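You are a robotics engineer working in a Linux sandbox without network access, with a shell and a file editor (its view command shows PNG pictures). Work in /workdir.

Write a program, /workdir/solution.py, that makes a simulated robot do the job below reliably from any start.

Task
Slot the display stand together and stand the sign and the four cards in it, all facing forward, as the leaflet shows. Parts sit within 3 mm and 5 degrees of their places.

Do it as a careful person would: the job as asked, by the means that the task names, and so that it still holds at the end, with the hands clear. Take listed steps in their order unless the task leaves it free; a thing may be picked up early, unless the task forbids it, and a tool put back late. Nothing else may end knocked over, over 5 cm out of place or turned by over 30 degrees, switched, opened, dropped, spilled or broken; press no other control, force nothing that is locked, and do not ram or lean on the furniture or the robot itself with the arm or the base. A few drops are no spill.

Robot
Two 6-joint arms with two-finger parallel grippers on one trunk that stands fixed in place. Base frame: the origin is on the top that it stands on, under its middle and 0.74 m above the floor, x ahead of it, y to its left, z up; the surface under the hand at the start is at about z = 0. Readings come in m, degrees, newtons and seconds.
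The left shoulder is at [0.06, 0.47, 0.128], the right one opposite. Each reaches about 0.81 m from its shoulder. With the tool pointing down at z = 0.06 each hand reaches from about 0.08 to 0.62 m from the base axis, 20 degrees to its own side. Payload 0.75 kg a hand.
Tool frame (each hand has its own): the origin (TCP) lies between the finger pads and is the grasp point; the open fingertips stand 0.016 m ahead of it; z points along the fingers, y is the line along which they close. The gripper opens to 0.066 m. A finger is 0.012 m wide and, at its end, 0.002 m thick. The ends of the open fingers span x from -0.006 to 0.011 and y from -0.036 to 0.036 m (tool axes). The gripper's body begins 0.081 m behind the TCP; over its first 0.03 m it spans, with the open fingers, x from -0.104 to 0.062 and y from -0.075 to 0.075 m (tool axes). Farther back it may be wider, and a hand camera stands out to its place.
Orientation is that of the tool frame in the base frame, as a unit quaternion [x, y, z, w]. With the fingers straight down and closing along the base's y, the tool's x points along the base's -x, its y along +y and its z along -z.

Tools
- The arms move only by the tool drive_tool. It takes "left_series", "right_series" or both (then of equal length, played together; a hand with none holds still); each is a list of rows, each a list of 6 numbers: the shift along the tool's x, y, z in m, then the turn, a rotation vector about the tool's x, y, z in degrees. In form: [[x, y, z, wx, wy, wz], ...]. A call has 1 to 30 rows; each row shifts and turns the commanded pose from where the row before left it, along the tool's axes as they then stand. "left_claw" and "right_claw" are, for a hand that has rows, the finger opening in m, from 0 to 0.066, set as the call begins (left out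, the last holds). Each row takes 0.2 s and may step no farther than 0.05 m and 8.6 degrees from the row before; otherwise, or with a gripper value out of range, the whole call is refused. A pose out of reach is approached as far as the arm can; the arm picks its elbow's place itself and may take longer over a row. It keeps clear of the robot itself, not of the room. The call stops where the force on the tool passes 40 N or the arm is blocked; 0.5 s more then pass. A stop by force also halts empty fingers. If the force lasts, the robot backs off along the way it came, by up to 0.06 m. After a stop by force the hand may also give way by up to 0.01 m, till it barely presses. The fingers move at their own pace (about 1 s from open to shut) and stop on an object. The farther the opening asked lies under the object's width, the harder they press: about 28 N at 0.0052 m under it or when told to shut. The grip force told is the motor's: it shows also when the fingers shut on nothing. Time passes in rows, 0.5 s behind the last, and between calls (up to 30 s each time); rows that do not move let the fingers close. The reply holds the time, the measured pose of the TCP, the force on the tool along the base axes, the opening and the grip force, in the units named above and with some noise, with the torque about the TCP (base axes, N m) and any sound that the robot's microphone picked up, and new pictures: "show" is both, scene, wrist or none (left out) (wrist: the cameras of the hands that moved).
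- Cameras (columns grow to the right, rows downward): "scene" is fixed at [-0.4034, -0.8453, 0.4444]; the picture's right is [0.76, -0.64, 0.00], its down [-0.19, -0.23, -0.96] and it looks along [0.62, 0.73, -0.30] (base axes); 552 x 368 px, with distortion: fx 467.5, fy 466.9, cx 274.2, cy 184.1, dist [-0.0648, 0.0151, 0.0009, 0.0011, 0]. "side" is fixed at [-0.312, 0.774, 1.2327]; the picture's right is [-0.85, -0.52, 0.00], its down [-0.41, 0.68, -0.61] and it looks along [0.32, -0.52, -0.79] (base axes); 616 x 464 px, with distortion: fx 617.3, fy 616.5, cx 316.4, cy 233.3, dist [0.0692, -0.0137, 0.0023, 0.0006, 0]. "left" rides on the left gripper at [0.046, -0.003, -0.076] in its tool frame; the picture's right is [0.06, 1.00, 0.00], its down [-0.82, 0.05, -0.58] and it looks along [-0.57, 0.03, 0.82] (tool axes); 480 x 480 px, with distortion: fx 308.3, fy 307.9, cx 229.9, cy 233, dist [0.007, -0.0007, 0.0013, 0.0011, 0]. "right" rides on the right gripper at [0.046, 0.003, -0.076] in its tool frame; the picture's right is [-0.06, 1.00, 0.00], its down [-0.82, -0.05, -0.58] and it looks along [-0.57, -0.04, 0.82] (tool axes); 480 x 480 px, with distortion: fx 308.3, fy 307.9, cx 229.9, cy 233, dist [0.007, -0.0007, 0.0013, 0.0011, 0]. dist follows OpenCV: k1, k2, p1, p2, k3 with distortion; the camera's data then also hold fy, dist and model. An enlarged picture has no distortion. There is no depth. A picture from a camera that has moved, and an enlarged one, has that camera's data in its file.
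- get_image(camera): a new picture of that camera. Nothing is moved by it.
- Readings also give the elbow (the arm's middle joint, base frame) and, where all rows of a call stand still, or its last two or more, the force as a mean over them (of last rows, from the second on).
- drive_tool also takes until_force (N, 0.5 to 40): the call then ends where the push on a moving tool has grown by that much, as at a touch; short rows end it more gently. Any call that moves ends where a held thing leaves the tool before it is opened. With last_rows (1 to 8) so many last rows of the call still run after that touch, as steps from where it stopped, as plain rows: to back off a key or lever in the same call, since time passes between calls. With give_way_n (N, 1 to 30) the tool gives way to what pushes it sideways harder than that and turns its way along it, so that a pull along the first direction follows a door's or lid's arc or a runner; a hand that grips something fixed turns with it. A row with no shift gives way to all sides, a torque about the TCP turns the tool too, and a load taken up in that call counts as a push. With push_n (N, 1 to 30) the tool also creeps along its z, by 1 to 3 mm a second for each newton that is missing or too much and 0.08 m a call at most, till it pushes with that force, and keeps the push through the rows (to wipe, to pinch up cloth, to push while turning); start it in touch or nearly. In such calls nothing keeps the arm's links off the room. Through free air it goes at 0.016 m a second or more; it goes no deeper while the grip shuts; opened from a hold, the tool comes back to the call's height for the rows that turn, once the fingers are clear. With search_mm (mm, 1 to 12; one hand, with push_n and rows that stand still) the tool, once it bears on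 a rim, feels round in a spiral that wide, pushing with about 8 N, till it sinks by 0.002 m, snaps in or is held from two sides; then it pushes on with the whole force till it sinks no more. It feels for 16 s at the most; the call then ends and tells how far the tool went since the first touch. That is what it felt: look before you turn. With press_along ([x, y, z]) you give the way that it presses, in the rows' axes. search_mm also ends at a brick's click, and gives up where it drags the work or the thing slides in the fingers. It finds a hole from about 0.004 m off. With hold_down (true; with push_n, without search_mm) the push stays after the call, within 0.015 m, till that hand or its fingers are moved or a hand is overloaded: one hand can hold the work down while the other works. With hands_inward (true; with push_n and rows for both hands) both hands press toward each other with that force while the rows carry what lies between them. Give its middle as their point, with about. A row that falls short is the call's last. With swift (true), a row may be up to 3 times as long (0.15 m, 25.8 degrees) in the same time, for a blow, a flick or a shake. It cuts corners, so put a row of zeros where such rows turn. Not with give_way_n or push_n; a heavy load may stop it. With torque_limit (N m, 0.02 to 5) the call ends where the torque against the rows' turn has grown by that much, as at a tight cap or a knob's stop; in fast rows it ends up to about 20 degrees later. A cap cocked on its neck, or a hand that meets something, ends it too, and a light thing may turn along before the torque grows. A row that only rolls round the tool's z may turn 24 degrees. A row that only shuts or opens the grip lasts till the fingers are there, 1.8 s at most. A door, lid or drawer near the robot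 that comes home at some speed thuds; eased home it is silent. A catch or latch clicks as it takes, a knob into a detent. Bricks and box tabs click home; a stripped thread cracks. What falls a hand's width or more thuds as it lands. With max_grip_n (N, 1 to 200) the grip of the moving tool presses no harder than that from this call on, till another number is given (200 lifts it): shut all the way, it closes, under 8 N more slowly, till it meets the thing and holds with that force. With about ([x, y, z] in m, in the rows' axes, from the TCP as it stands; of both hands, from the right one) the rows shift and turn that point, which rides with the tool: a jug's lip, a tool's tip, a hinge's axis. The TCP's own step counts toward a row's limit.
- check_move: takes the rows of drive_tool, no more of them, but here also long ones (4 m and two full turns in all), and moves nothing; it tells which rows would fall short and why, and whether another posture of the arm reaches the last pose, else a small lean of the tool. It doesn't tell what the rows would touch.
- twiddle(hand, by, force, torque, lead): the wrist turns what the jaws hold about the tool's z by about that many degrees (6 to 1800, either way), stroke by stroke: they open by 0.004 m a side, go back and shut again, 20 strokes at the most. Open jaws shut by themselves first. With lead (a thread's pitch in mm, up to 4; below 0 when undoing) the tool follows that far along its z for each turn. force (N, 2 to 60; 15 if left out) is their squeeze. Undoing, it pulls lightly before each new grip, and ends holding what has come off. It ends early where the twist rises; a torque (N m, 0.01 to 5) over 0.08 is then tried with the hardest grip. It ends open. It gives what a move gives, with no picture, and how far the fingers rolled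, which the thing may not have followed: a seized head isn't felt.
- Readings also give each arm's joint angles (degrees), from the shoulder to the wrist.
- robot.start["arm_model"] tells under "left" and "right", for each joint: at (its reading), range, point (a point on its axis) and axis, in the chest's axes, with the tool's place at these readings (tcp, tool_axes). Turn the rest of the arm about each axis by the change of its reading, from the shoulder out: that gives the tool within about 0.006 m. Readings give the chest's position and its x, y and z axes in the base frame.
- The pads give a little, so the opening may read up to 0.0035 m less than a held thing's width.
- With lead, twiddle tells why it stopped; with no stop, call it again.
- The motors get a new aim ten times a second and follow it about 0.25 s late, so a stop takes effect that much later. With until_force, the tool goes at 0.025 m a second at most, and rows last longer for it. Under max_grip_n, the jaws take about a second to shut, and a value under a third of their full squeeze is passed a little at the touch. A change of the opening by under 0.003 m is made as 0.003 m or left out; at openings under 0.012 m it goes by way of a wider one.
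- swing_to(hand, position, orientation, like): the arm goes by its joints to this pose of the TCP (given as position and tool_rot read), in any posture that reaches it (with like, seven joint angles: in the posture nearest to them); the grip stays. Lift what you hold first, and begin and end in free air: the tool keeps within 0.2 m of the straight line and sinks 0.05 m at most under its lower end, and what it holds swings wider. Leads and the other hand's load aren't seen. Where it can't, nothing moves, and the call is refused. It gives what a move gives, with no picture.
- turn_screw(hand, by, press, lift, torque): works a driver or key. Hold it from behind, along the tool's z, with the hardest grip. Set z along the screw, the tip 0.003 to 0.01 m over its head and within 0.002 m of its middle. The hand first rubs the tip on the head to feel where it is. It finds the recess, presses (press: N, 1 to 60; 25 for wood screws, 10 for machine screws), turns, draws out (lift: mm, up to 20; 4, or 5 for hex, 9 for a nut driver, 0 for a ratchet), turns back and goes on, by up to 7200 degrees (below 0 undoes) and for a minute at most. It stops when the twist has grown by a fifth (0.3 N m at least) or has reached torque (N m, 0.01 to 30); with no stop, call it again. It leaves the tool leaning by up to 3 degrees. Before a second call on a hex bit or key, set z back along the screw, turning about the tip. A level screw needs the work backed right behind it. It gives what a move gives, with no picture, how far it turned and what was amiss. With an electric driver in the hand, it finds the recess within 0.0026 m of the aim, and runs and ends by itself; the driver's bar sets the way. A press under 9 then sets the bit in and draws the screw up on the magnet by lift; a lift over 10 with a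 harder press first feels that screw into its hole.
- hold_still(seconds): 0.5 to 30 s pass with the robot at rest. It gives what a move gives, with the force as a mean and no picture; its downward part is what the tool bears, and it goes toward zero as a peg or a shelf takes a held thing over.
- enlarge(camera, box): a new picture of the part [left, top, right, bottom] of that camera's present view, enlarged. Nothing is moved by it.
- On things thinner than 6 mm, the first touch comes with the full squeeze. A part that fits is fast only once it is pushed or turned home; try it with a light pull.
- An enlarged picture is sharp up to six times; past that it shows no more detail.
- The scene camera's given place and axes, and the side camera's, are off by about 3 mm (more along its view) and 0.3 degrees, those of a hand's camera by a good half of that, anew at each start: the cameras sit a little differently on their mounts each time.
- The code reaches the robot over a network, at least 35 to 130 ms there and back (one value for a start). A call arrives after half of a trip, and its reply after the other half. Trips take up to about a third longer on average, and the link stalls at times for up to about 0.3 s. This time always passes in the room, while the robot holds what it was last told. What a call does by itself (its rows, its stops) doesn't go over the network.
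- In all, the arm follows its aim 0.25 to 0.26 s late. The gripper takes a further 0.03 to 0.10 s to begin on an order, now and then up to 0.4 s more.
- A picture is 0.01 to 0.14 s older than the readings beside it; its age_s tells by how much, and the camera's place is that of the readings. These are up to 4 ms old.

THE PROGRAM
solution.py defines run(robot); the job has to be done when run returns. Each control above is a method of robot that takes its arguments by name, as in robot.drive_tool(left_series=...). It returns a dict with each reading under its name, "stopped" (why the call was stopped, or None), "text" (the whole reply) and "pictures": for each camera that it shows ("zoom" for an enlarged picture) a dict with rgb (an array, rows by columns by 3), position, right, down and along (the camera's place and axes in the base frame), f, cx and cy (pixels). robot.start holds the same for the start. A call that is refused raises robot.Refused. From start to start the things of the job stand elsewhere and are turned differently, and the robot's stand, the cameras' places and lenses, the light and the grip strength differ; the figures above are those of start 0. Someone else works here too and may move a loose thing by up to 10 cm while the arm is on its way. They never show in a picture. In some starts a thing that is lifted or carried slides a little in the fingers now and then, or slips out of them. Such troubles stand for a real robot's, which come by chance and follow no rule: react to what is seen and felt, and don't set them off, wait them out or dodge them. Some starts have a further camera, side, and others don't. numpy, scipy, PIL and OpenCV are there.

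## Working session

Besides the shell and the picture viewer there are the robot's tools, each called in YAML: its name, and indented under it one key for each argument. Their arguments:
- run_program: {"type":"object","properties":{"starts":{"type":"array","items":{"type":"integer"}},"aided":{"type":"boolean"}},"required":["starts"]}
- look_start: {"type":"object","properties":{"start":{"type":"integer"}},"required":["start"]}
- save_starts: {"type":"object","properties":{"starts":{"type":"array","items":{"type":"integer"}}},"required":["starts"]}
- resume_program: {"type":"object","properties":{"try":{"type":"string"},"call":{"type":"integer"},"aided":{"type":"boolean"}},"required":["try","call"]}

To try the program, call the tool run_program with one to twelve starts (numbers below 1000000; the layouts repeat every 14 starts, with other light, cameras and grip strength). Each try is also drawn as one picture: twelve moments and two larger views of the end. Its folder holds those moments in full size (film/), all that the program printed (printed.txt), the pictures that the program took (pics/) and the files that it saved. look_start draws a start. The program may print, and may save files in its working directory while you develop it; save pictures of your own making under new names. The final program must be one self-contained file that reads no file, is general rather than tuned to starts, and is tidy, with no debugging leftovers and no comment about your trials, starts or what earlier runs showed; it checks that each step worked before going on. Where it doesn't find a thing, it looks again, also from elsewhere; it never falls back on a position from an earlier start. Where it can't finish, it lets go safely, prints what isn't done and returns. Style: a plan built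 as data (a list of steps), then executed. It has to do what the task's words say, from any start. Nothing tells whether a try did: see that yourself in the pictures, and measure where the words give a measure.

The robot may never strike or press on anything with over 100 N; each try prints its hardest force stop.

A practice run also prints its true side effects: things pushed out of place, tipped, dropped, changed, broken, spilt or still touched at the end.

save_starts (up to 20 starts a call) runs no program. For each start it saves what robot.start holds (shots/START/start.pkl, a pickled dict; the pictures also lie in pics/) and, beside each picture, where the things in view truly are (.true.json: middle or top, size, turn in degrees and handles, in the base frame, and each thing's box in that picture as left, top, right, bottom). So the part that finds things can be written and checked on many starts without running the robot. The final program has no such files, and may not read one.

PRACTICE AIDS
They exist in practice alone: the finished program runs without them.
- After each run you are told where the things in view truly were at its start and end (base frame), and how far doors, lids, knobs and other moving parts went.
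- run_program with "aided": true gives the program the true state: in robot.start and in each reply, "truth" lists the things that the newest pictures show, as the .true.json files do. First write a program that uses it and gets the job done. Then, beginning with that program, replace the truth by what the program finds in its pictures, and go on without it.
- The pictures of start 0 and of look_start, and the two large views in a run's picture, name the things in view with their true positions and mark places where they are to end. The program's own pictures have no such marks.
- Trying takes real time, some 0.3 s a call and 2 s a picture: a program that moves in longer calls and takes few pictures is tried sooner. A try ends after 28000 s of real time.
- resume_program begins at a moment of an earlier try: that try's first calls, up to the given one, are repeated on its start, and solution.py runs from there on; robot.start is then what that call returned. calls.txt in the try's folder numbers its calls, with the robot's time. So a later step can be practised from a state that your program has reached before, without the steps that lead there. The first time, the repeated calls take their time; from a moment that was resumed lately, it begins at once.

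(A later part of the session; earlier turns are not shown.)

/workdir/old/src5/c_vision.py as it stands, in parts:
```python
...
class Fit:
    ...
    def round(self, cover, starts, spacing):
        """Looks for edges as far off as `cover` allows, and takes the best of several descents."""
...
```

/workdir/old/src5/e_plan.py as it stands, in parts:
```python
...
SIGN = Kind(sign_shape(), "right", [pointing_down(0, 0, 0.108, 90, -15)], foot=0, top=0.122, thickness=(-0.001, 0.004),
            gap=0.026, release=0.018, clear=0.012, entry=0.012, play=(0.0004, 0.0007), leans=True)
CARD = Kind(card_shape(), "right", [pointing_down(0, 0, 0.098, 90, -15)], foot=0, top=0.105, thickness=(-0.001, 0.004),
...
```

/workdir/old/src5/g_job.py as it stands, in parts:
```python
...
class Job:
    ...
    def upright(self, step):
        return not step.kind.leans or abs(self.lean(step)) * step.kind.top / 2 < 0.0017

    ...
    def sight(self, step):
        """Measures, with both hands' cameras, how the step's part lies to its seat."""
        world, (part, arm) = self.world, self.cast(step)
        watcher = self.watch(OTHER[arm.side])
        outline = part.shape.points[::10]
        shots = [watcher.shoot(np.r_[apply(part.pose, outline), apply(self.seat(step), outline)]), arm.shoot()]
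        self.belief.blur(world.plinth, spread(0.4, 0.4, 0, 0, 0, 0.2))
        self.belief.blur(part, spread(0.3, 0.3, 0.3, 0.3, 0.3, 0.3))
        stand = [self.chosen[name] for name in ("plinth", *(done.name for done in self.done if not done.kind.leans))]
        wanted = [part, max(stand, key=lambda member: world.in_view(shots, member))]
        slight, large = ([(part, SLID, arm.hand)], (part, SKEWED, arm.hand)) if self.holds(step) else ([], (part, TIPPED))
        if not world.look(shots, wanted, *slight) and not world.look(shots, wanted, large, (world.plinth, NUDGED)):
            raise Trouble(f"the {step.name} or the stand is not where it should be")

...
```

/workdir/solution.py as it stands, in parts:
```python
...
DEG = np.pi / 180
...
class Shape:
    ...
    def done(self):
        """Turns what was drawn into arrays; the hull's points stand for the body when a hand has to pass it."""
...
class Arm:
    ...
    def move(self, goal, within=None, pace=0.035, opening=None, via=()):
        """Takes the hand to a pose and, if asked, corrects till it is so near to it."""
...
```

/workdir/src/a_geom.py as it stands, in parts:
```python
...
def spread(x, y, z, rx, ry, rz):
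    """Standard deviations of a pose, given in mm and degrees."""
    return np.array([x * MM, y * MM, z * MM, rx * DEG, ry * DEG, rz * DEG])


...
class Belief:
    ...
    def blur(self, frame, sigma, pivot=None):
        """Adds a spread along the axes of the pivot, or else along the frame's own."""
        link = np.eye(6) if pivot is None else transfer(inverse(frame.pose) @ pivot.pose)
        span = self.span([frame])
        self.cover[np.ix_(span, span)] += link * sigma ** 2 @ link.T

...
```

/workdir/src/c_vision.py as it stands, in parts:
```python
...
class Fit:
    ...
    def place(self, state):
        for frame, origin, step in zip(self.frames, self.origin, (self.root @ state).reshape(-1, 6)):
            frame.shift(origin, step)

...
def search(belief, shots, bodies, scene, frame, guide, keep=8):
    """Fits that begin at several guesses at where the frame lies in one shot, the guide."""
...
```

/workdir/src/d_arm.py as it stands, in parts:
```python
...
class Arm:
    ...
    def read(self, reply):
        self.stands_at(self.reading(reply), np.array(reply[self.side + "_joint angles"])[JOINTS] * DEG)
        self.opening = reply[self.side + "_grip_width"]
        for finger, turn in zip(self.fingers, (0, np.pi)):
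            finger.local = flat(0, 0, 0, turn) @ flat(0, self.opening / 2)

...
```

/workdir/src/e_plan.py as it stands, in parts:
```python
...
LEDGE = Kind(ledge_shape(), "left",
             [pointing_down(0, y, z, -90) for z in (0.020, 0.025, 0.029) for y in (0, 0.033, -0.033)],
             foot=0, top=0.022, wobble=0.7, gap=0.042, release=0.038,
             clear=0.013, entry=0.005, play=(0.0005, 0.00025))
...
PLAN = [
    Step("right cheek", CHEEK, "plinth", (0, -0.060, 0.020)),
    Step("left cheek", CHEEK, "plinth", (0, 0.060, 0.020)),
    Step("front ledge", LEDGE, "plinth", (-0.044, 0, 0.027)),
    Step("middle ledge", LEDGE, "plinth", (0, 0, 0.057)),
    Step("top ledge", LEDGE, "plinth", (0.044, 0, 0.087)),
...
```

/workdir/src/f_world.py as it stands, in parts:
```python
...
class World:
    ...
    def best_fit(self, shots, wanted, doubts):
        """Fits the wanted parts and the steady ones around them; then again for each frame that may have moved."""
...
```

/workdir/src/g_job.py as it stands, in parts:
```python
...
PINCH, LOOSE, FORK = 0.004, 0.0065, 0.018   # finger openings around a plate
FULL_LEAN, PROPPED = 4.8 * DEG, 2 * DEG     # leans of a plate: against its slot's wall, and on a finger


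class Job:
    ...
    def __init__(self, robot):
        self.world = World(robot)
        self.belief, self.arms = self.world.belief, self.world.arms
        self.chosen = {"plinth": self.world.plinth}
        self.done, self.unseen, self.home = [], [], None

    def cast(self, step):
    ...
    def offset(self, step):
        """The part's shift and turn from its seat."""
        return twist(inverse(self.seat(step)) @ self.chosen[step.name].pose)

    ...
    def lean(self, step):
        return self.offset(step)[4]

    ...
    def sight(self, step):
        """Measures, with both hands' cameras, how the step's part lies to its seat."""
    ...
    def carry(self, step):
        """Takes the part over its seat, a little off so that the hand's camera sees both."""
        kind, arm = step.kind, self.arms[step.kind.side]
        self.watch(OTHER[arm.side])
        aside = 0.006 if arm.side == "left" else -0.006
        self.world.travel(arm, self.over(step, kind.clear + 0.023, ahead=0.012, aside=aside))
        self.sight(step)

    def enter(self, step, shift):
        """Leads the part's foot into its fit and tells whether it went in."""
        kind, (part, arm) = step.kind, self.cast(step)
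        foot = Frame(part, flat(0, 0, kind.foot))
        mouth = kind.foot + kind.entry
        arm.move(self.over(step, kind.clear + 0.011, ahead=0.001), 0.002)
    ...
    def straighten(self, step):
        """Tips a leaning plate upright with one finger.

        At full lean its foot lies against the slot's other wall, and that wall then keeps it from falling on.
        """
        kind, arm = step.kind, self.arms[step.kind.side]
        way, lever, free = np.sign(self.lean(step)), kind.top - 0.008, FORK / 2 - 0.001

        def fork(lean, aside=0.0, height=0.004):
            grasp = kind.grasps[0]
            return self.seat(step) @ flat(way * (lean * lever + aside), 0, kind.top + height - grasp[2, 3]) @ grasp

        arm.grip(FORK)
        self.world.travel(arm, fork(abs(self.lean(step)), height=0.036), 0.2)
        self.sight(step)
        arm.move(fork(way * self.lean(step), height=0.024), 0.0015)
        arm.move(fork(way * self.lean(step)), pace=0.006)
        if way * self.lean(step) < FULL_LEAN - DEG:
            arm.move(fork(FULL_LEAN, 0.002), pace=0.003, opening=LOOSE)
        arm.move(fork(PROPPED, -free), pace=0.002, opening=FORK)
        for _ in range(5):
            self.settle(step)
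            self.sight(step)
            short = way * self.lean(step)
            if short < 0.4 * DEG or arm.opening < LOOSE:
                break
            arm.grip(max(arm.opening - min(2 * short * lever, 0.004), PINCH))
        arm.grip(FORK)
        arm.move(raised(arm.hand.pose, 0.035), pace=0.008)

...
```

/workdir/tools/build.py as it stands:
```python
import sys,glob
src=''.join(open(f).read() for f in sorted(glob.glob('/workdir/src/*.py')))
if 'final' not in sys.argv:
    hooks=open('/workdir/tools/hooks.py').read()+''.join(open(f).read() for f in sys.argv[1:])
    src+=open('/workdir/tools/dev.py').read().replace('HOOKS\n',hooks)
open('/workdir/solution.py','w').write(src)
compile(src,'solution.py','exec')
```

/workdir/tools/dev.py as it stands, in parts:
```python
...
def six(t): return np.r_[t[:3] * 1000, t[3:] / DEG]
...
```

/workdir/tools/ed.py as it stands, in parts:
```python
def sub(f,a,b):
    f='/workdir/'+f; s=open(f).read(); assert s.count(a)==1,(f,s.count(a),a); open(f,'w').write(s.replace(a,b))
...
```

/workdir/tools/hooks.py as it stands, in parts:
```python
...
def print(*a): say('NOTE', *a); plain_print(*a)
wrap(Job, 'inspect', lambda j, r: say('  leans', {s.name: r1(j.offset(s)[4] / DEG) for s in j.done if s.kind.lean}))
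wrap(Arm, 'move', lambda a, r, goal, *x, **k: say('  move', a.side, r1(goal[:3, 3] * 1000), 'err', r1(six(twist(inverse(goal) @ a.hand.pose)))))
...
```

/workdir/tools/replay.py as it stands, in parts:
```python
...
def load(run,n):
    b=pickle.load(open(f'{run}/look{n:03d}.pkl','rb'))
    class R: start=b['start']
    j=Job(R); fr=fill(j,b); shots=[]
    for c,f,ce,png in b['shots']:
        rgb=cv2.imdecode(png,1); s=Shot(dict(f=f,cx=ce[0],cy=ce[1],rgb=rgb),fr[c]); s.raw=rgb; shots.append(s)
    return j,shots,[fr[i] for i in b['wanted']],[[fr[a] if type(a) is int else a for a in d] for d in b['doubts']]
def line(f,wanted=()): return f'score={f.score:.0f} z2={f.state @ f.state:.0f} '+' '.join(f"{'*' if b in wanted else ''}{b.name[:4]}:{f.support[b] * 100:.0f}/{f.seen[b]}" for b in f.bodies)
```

View /workdir/scratch/m.jpg

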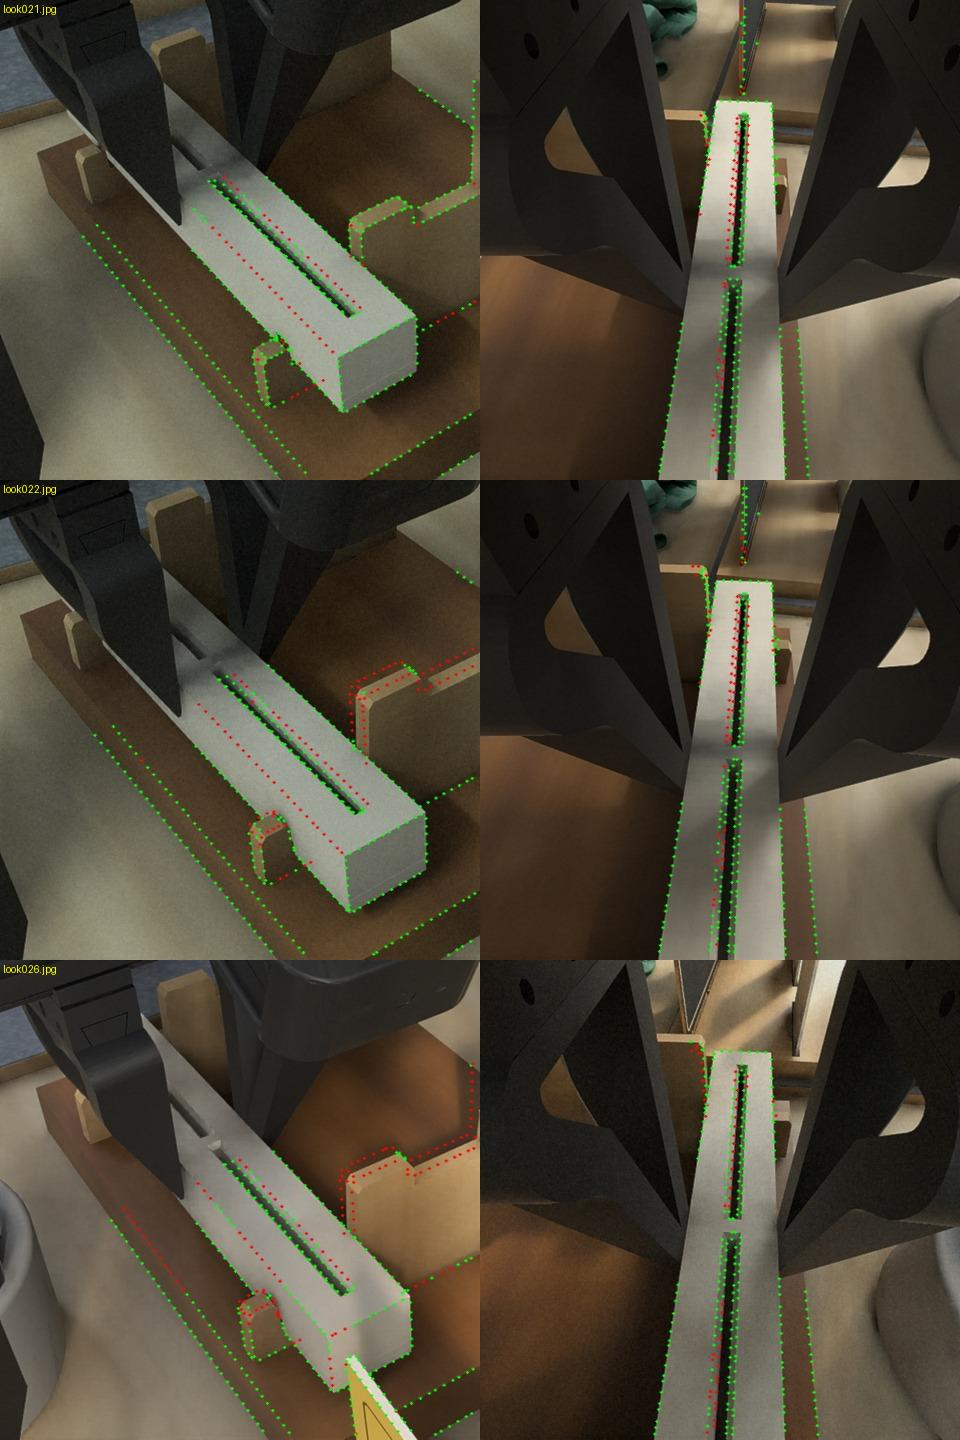

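```bash
cd /workdir && grep -n "class Belief" -A62 src/a_geom.py; cat > scratch/tilt.py <<'EOF'
exec(open('/workdir/tools/replay.py').read())
for a in sys.argv[1:]:
    run,n=a.split(':')
    for sg in (0,0.5,0.8):
        j,shots,wanted,doubts=load('/workdir/runs/'+run,int(n))
        ch=[j.chosen[k] for k in ('right cheek','left cheek')]
        if sg:
            for c in ch: j.belief.blur(c,spread(0.1,0.2,0,sg,0,0.1))
        f=j.world.best_fit(shots,wanted,doubts); f.place(f.state)
        st=[s for s in PLAN if j.chosen.get(s.name) is wanted[0]][0]
        print(a,sg,line(f,wanted),'cheekR',six(j.offset(PLAN[0])).round(1),'off',six(j.offset(st)).round(1))
EOF
python3 scratch/tilt.py 037_start131:22 037_start132:22 037_start133:22 037_start134:26 037_start139:22 037_start130:22 037_start135:22 | cut -c1-230
```

```text
120:class Belief:
121-    """How well the frames are known: one covariance over the steps of all of them."""
122-
123-    def __init__(self):
124-        self.frames, self.cover = [], np.zeros((0, 0))
125-
126-    def span(self, frames):
127-        return np.concatenate([6 * self.frames.index(frame) + np.arange(6) for frame in frames])
128-
129-    def reset(self, frame, sigma, pivot=None):
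130-        """Forgets what was known of the frame; it now has this spread."""
131-        if frame not in self.frames:
132-            self.frames.append(frame)
133-            self.cover = np.pad(self.cover, (0, 6))
134-        span = self.span([frame])
135-        self.cover[span] = self.cover[:, span] = 0
136-        self.blur(frame, sigma, pivot)
137-        return frame
138-
139-    def blur(self, frame, sigma, pivot=None):
140-        """Adds a spread along the axes of the pivot, or else along the frame's own."""
141-        link = np.eye(6) if pivot is None else transfer(inverse(frame.pose) @ pivot.pose)
142-        span = self.span([frame])
143-        self.cover[np.ix_(span, span)] += link * sigma ** 2 @ link.T
144-
145-    def blurred(self, frame, sigma, pivot=None):
146-        other = copy.copy(self)
147-        other.cover = self.cover.copy()
148-        other.blur(frame, sigma, pivot)
149-        return other
150-
151-    def root(self, frames):
152-        """The square root of these frames' covariance."""
153-        span = self.span(frames)
154-        return np.linalg.cholesky(self.cover[np.ix_(span, span)])
155-
156-    def adopt(self, fit):
157-        """Takes over what a fit found, for its own frames and for those linked with them."""
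158-        self.cover = fit.belief.cover
159-        gain = np.linalg.solve(fit.root, self.cover[self.span(fit.frames)]).T
160-        for frame, step in zip(self.frames, (gain @ fit.state).reshape(-1, 6)):
161-            frame.shift(frame.state(), step)
162-        self.cover -= gain @ (np.eye(len(fit.state)) - fit.cover) @ gain.T
163-        self.cover = (self.cover + self.cover.T) / 2
164-
165-
166-# ---------------------------------------------------------------- shapes
167-
168-class Shape:
169-    """Points along a body's edges, and boxes inside it that hide what lies behind. Built in mm."""
170-
171-    def __init__(self):
172-        self.rows, self.boxes = [], []
173-
174-    def edge(self, a, b, face, other, hollow=False, grazing=0.005):
175-        """An edge between two faces. It shows if one of them (in a hollow, each) faces the eye by over `grazing`."""
176-        a, b = np.array(a, float), np.array(b, float)
177-        length = np.linalg.norm(b - a)
178-        count = int(np.ceil(length / 1.0)) | 1
179-        number = self.rows[-1][-1] + 1 if self.rows else 0
180-        for t in (np.arange(count) + 0.5) / count:
181-            self.rows.append([*(a + t * (b - a)) * MM, *(b - a) / length, *face, *other,
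182-                              min(t, 1 - t) * length * MM, length / count * MM, hollow, grazing, number])
037_start131:22 0 score=93 z2=12 plin:83/88 *chee:34/99 *ledg:70/321 sign:61/17 cheekR [ 0.10 -0.50  0.50  0.00 -0.10 -0.10] off [-0.40 -1.10  0.90 -0.40  0.40  0.20]
037_start131:22 0.5 score=124 z2=42 plin:85/87 *chee:70/99 *ledg:71/321 sign:60/17 cheekR [ 0.10 -0.80  0.40  3.00 -0.10 -0.10] off [-0.50 -1.60  1.30 -0.50  0.20  0.20]
037_start131:22 0.8 score=136 z2=21 plin:85/88 *chee:72/94 *ledg:71/321 sign:60/17 cheekR [ 0.10 -0.60  0.40  3.50 -0.20 -0.10] off [-0.50 -1.70  1.30 -0.50  0.20  0.20]
037_start132:22 0 score=42 z2=20 plin:66/94 *chee:29/118 *ledg:58/317 sign:68/16 cheekR [ 0.10 -0.50  0.40 -0.20 -0.00 -0.00] off [ 0.40 -2.50  3.10 -1.20  0.00 -0.30]
037_start132:22 0.5 score=84 z2=40 plin:71/92 *chee:68/111 *ledg:58/320 sign:72/15 cheekR [ 0.10 -0.80  0.40  2.70 -0.00 -0.10] off [ 0.50 -1.70  2.00 -1.10 -0.00 -0.00]
037_start132:22 0.8 score=93 z2=22 plin:72/92 *chee:68/111 *ledg:58/318 sign:76/15 cheekR [ 0.00 -0.60  0.40  3.10 -0.00 -0.10] off [ 0.50 -1.70  2.10 -1.10  0.00 -0.00]
037_start133:22 0 score=104 z2=3 plin:74/80 *chee:31/106 *ledg:74/322 yell:96/30 cheekR [ 0.10 -0.30  0.20  0.00 -0.10 -0.20] off [-0.20 -1.60  1.30 -0.40 -0.10 -0.10]
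037_start133:22 0.5 score=139 z2=41 plin:73/84 *chee:75/95 *ledg:73/322 yell:95/29 cheekR [ 0.00 -0.60  0.30  3.00 -0.10 -0.20] off [-0.20 -1.50  0.90 -0.50 -0.10  0.10]
037_start133:22 0.8 score=150 z2=21 plin:75/84 *chee:75/96 *ledg:73/321 yell:95/28 cheekR [ 0.00 -0.40  0.30  3.40 -0.10 -0.20] off [-0.20 -1.50  0.90 -0.50 -0.10  0.00]
037_start134:26 0 score=93 z2=5 plin:73/82 *chee:28/107 *ledg:74/314 yell:93/25 cheekR [ 0.20 -0.00  0.10 -0.00 -0.00 -0.10] off [-0.20 -1.80  1.90 -0.40 -0.00 -0.10]
037_start134:26 0.5 score=118 z2=53 plin:75/82 *chee:63/98 *ledg:74/316 yell:93/25 cheekR [ 0.10 -0.40  0.10  3.30 -0.00 -0.00] off [-0.20 -1.40  1.30 -0.50 -0.00  0.10]
037_start134:26 0.8 score=131 z2=28 plin:75/82 *chee:63/98 *ledg:74/316 yell:93/25 cheekR [ 0.10 -0.30  0.10  3.70 -0.00 -0.00] off [-0.20 -1.50  1.40 -0.40 -0.00  0.00]
037_start139:22 0 score=58 z2=10 plin:75/97 *chee:22/101 *ledg:66/302 sign:77/14 cheekR [-0.60 -0.60  0.70  0.00 -0.10  0.10] off [ 0.10  1.20  1.00 -0.10  0.30  0.20]
037_start139:22 0.5 score=59 z2=8 plin:80/96 *chee:21/96 *ledg:65/302 sign:77/14 cheekR [-0.60 -0.60  0.60  0.30 -0.10  0.00] off [ 0.20  1.30  1.00 -0.10  0.30  0.30]
037_start139:22 0.8 score=102 z2=44 plin:74/96 *chee:66/107 *ledg:66/308 sign:76/15 cheekR [-0.30 -0.10  0.60 -3.80 -0.10 -0.00] off [ 0.00  1.00  1.30 -0.10  0.20  0.10]
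037_start130:22 0 score=133 z2=4 plin:81/90 *chee:71/101 *ledg:67/300 sign:65/15 yell:53/19 cheekR [ 0.00 -0.50  0.50  0.10 -0.10 -0.00] off [-0.50 -0.30  0.60  0.00  0.10  0.00]
037_start130:22 0.5 score=133 z2=5 plin:81/91 *chee:70/100 *ledg:67/300 sign:65/15 yell:53/19 cheekR [-0.00 -0.40  0.50  0.30 -0.10 -0.00] off [-0.50 -0.30  0.70  0.10  0.10  0.00]
037_start130:22 0.8 score=133 z2=4 plin:81/91 *chee:70/100 *ledg:67/300 sign:65/15 yell:53/19 cheekR [-0.00 -0.40  0.50  0.40 -0.10 -0.00] off [-0.50 -0.30  0.70  0.10  0.10  0.00]
037_start135:22 0 score=116 z2=13 plin:76/86 *chee:64/105 *ledg:69/323 sign:43/14 cheekR [ 0.10 -0.40  0.30  0.20 -0.20 -0.00] off [ 0.50 -0.70  0.30 -0.00  0.10  0.00]
037_start135:22 0.5 score=134 z2=6 plin:84/89 *chee:70/101 *ledg:69/323 sign:47/15 cheekR [ 0.10 -0.50  0.40  1.00 -0.20 -0.00] off [ 0.50 -1.20  0.50  0.10  0.10 -0.00]
037_start135:22 0.8 score=134 z2=4 plin:84/89 *chee:70/98 *ledg:69/323 sign:48/15 cheekR [ 0.10 -0.50  0.40  1.20 -0.20 -0.00] off [ 0.50 -1.20  0.50  0.10  0.10 -0.00]
```

```bash
cd /workdir && cat > scratch/anch.py <<'EOF'
import re,glob,collections
import numpy as np
R=collections.defaultdict(list)
for f in sorted(glob.glob('runs/03[0-27]_start*/log.txt')):
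    step=None
    for l in open(f):
        if '=====' in l and not any(k in l for k in('recover','FIND','turn')): step=l.split('===== ')[1].strip()
        if ' look' in l and l.count('*')==2 and 'cheek' not in step:
            b=re.findall(r'(\*?)(\w+):(\d+)/(\d+)',l)
            star=[x for x in b if x[0]]
            if any(x[1]=='chee' for x in star):
                pl=[x for x in b if x[1]=='plin']; le=[x for x in b if x[1]=='ledg' and not x[0]]
                R[step].append((f.split('/')[1],l.split()[1],'FAIL' in l,[(int(x[2]),int(x[3])) for x in pl],[(int(x[2]),int(x[3])) for x in le],[(int(x[2]),int(x[3])) for x in star if x[1]=='chee']))
for k,v in R.items():
    print(k,len(v),'fails',sum(x[2] for x in v))
    p=np.array([x[3][0] if x[3] else (0,0) for x in v]); print('  plinth support min/5%',p[:,0].min(),np.percentile(p[:,0],5),'seen min',p[:,1].min())
    for x in v[:4]: print('   ',x)
EOF
python3 scratch/anch.py
```

```text
front ledge 100 fails 10
  plinth support min/5% 53 55.0 seen min 42
    ('030_start81', 'look20', False, [(73, 93)], [], [(71, 100)])
    ('030_start81', 'look21', False, [(85, 79)], [], [(71, 98)])
    ('030_start82', 'look20', False, [(78, 99)], [], [(69, 110)])
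    ('030_start82', 'look21', False, [(85, 91)], [], [(69, 101)])
```

```bash
cd /workdir && cat runs/03[0-27]_start*/log.txt | grep " look" | grep "\*chee.*\*chee" | grep -v "ledg.*ledg.*ledg" | cut -c1-150 | awk 'NR%12==1' | head -12; cat runs/03[0-27]_start*/log.txt | grep " look" | grep -c "\*chee.*\*chee"; grep -n "lean" src/[a-f]*.py
```

```text
[77] look16 OK 1.3s z2=7 plin:81/87 *chee:67/91 *chee:70/188 mv [-0.0, 0.6, 0.1, 0.6, 0.1, -0.1]
50
src/a_geom.py:6:other one watches. Each step is checked and, if need be, tried again; last, leaning plates are tipped upright.
src/e_plan.py:20:    lean: float = 0.0       # for a plate that can lean in its slot, the lean (rad) that may stay
src/e_plan.py:32:            clear=0.012, entry=0.012, play=(0.0004, 0.0007), lean=1.15 * DEG)
src/e_plan.py:35:            clear=0.012, entry=0.012, play=(0.0004, 0.0007), lean=0.95 * DEG)
src/f_world.py:9:LEANING = spread(0.3, 0.5, 0.3, 0.2, 3, 0.2)    # leaning in its slot
src/f_world.py:10:TIPPED = spread(4, 1, 2, 1, 10, 1)              # leaning in or beside it
```

```bash
cd /workdir && cat runs/03[0-27]_start*/log.txt | grep " look" | grep "\*chee.*\*chee" | python3 -c "
import sys,re
v=[tuple(map(int,(re.search(r'plin:(\d+)/(\d+)',l) or re.search(r'(0)(0)','00')).groups())) for l in sys.stdin]
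print(sorted(v)[:8], sorted(v,key=lambda x:x[1])[:8])"; sed -n 1,20p src/a_geom.py; cat tools/ed.py
```

```text
[(0, 0), (0, 0), (0, 0), (0, 0), (0, 0), (0, 0), (0, 0), (0, 0)] [(0, 0), (0, 0), (0, 0), (0, 0), (0, 0), (0, 0), (0, 0), (0, 0)]
"""Slots the display stand together and stands the sign and the four cards in it.

PLAN lists the steps: which part goes onto which seat. The left hand builds the stand and the right hand fills it.
The arms' readings are too coarse for these fits, so the parts' edges are fitted to the pictures of the hands'
cameras, which tells where the parts are and also how far the readings are off. While one hand inserts a part, the
other one watches. Each step is checked and, if need be, tried again; last, leaning plates are tipped upright.
"""

import copy
from contextlib import suppress
from dataclasses import dataclass
from functools import lru_cache
from itertools import permutations, product

import cv2
import numpy as np
from scipy.spatial.transform import Rotation

MM = 0.001
DEG = np.pi / 180
def sub(f,a,b):
    f='/workdir/'+f; s=open(f).read(); assert s.count(a)==1,(f,s.count(a),a); open(f,'w').write(s.replace(a,b))
def cut(f,a,b,new):
    f='/workdir/'+f; s=open(f).read(); i=s.index(a); k=s.index(b,i); open(f,'w').write(s[:i]+new+s[k:])
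```

```bash
cd /workdir && for f in runs/03[0-27]_start*/log.txt; do awk '/===== left cheek/{f=1} /===== front ledge/{f=0} f' $f; done | grep " look" | grep "\*chee.*\*chee" | cut -c1-120 | head
python3 - <<'EOF'
exec(open('/workdir/tools/ed.py').read())
import re
sub('src/e_plan.py',"    lean: float = 0.0       # for a plate that can lean in its slot, the lean (rad) that may stay\n","    leans: bool = False     # whether it is a plate that can lean in its slot\n")
sub('src/e_plan.py',"lean=1.15 * DEG","leans=True")
sub('src/e_plan.py',"lean=0.95 * DEG","leans=True")
s=open('/workdir/src/g_job.py').read()
s=re.sub(r'kind\.lean\b','kind.leans',s); open('/workdir/src/g_job.py','w').write(s)
G='src/g_job.py'
sub(G,"""FULL_LEAN, PROPPED = 4.8 * DEG, 2 * DEG     # leans of a plate: against its slot's wall, and on a finger
""","""FULL_LEAN, PROPPED = 4.8 * DEG, 2 * DEG     # leans of a plate: against its slot's wall, and on a finger
UPRIGHT, PLUMB = 1.15 * DEG, 0.9 * DEG      # leans that may stay: as seen from the side, and from close above
""")
sub(G,"""        self.done, self.unseen, self.home = [], [], None
""","""        self.done, self.unseen, self.plumb, self.home = [], [], [], None
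""")
sub(G,"""        return not step.kind.leans or abs(self.lean(step)) < step.kind.leans
""","""        \"\"\"From the side a neighbour's edge can feign a slight lean, so a close look outweighs that.\"\"\"
        return not step.kind.leans or abs(self.lean(step)) < (0.6 * FULL_LEAN if step in self.plumb else UPRIGHT)
""")
sub(G,"""        stand = [self.chosen[name] for name in ("plinth", *(done.name for done in self.done if not done.kind.leans))]
""","""        stand = [world.plinth, *(self.chosen[done.name] for done in self.done if done.kind is LEDGE)]
""")
sub(G,'''"""Tips a leaning plate upright with one finger.
''','''"""Tips a plate upright with one finger, unless a close look shows that it stands plumb.
''')
sub(G,"""        self.sight(step)
        arm.move(fork(way * self.lean(step), height=0.024), 0.0015)
""","""        self.sight(step)
        if abs(self.lean(step)) < PLUMB:
            self.plumb.append(step)
            return
        self.plumb.clear()
        arm.move(fork(way * self.lean(step), height=0.024), 0.0015)
""")
EOF
sed -i 's/s\.kind\.lean}/s.kind.leans}/' tools/hooks.py; grep -n "kind.lean\b" -r tools exp scratch/*.py | head; grep -n "leans" src/g_job.py; python3 tools/build.py && python3 -c "import ast;ast.parse(open('solution.py').read())"
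```

```text
[77] look16 OK 1.3s z2=7 plin:81/87 *chee:67/91 *chee:70/188 mv [-0.0, 0.6, 0.1, 0.6, 0.1, -0.1]
scratch/insp.py:11:                if s.kind.lean:
8:FULL_LEAN, PROPPED = 4.8 * DEG, 2 * DEG     # leans of a plate: against its slot's wall, and on a finger
9:UPRIGHT, PLUMB = 1.15 * DEG, 0.9 * DEG      # leans that may stay: as seen from the side, and from close above
52:        return not step.kind.leans or abs(self.lean(step)) < (0.6 * FULL_LEAN if step in self.plumb else UPRIGHT)
145:        outward = np.sign(step.seat[1]) if step.kind.leans else 0
180:        sigma = spread(0.5, 0.8, 1.5, 0.7, 2.5 if step.kind.leans else 1, 0.4)
186:        if kind.leans and arm.opening < PINCH:
278:            if step.kind.leans:
325:        The front ones come first, unless the sign leans forward into the hand's way.
```

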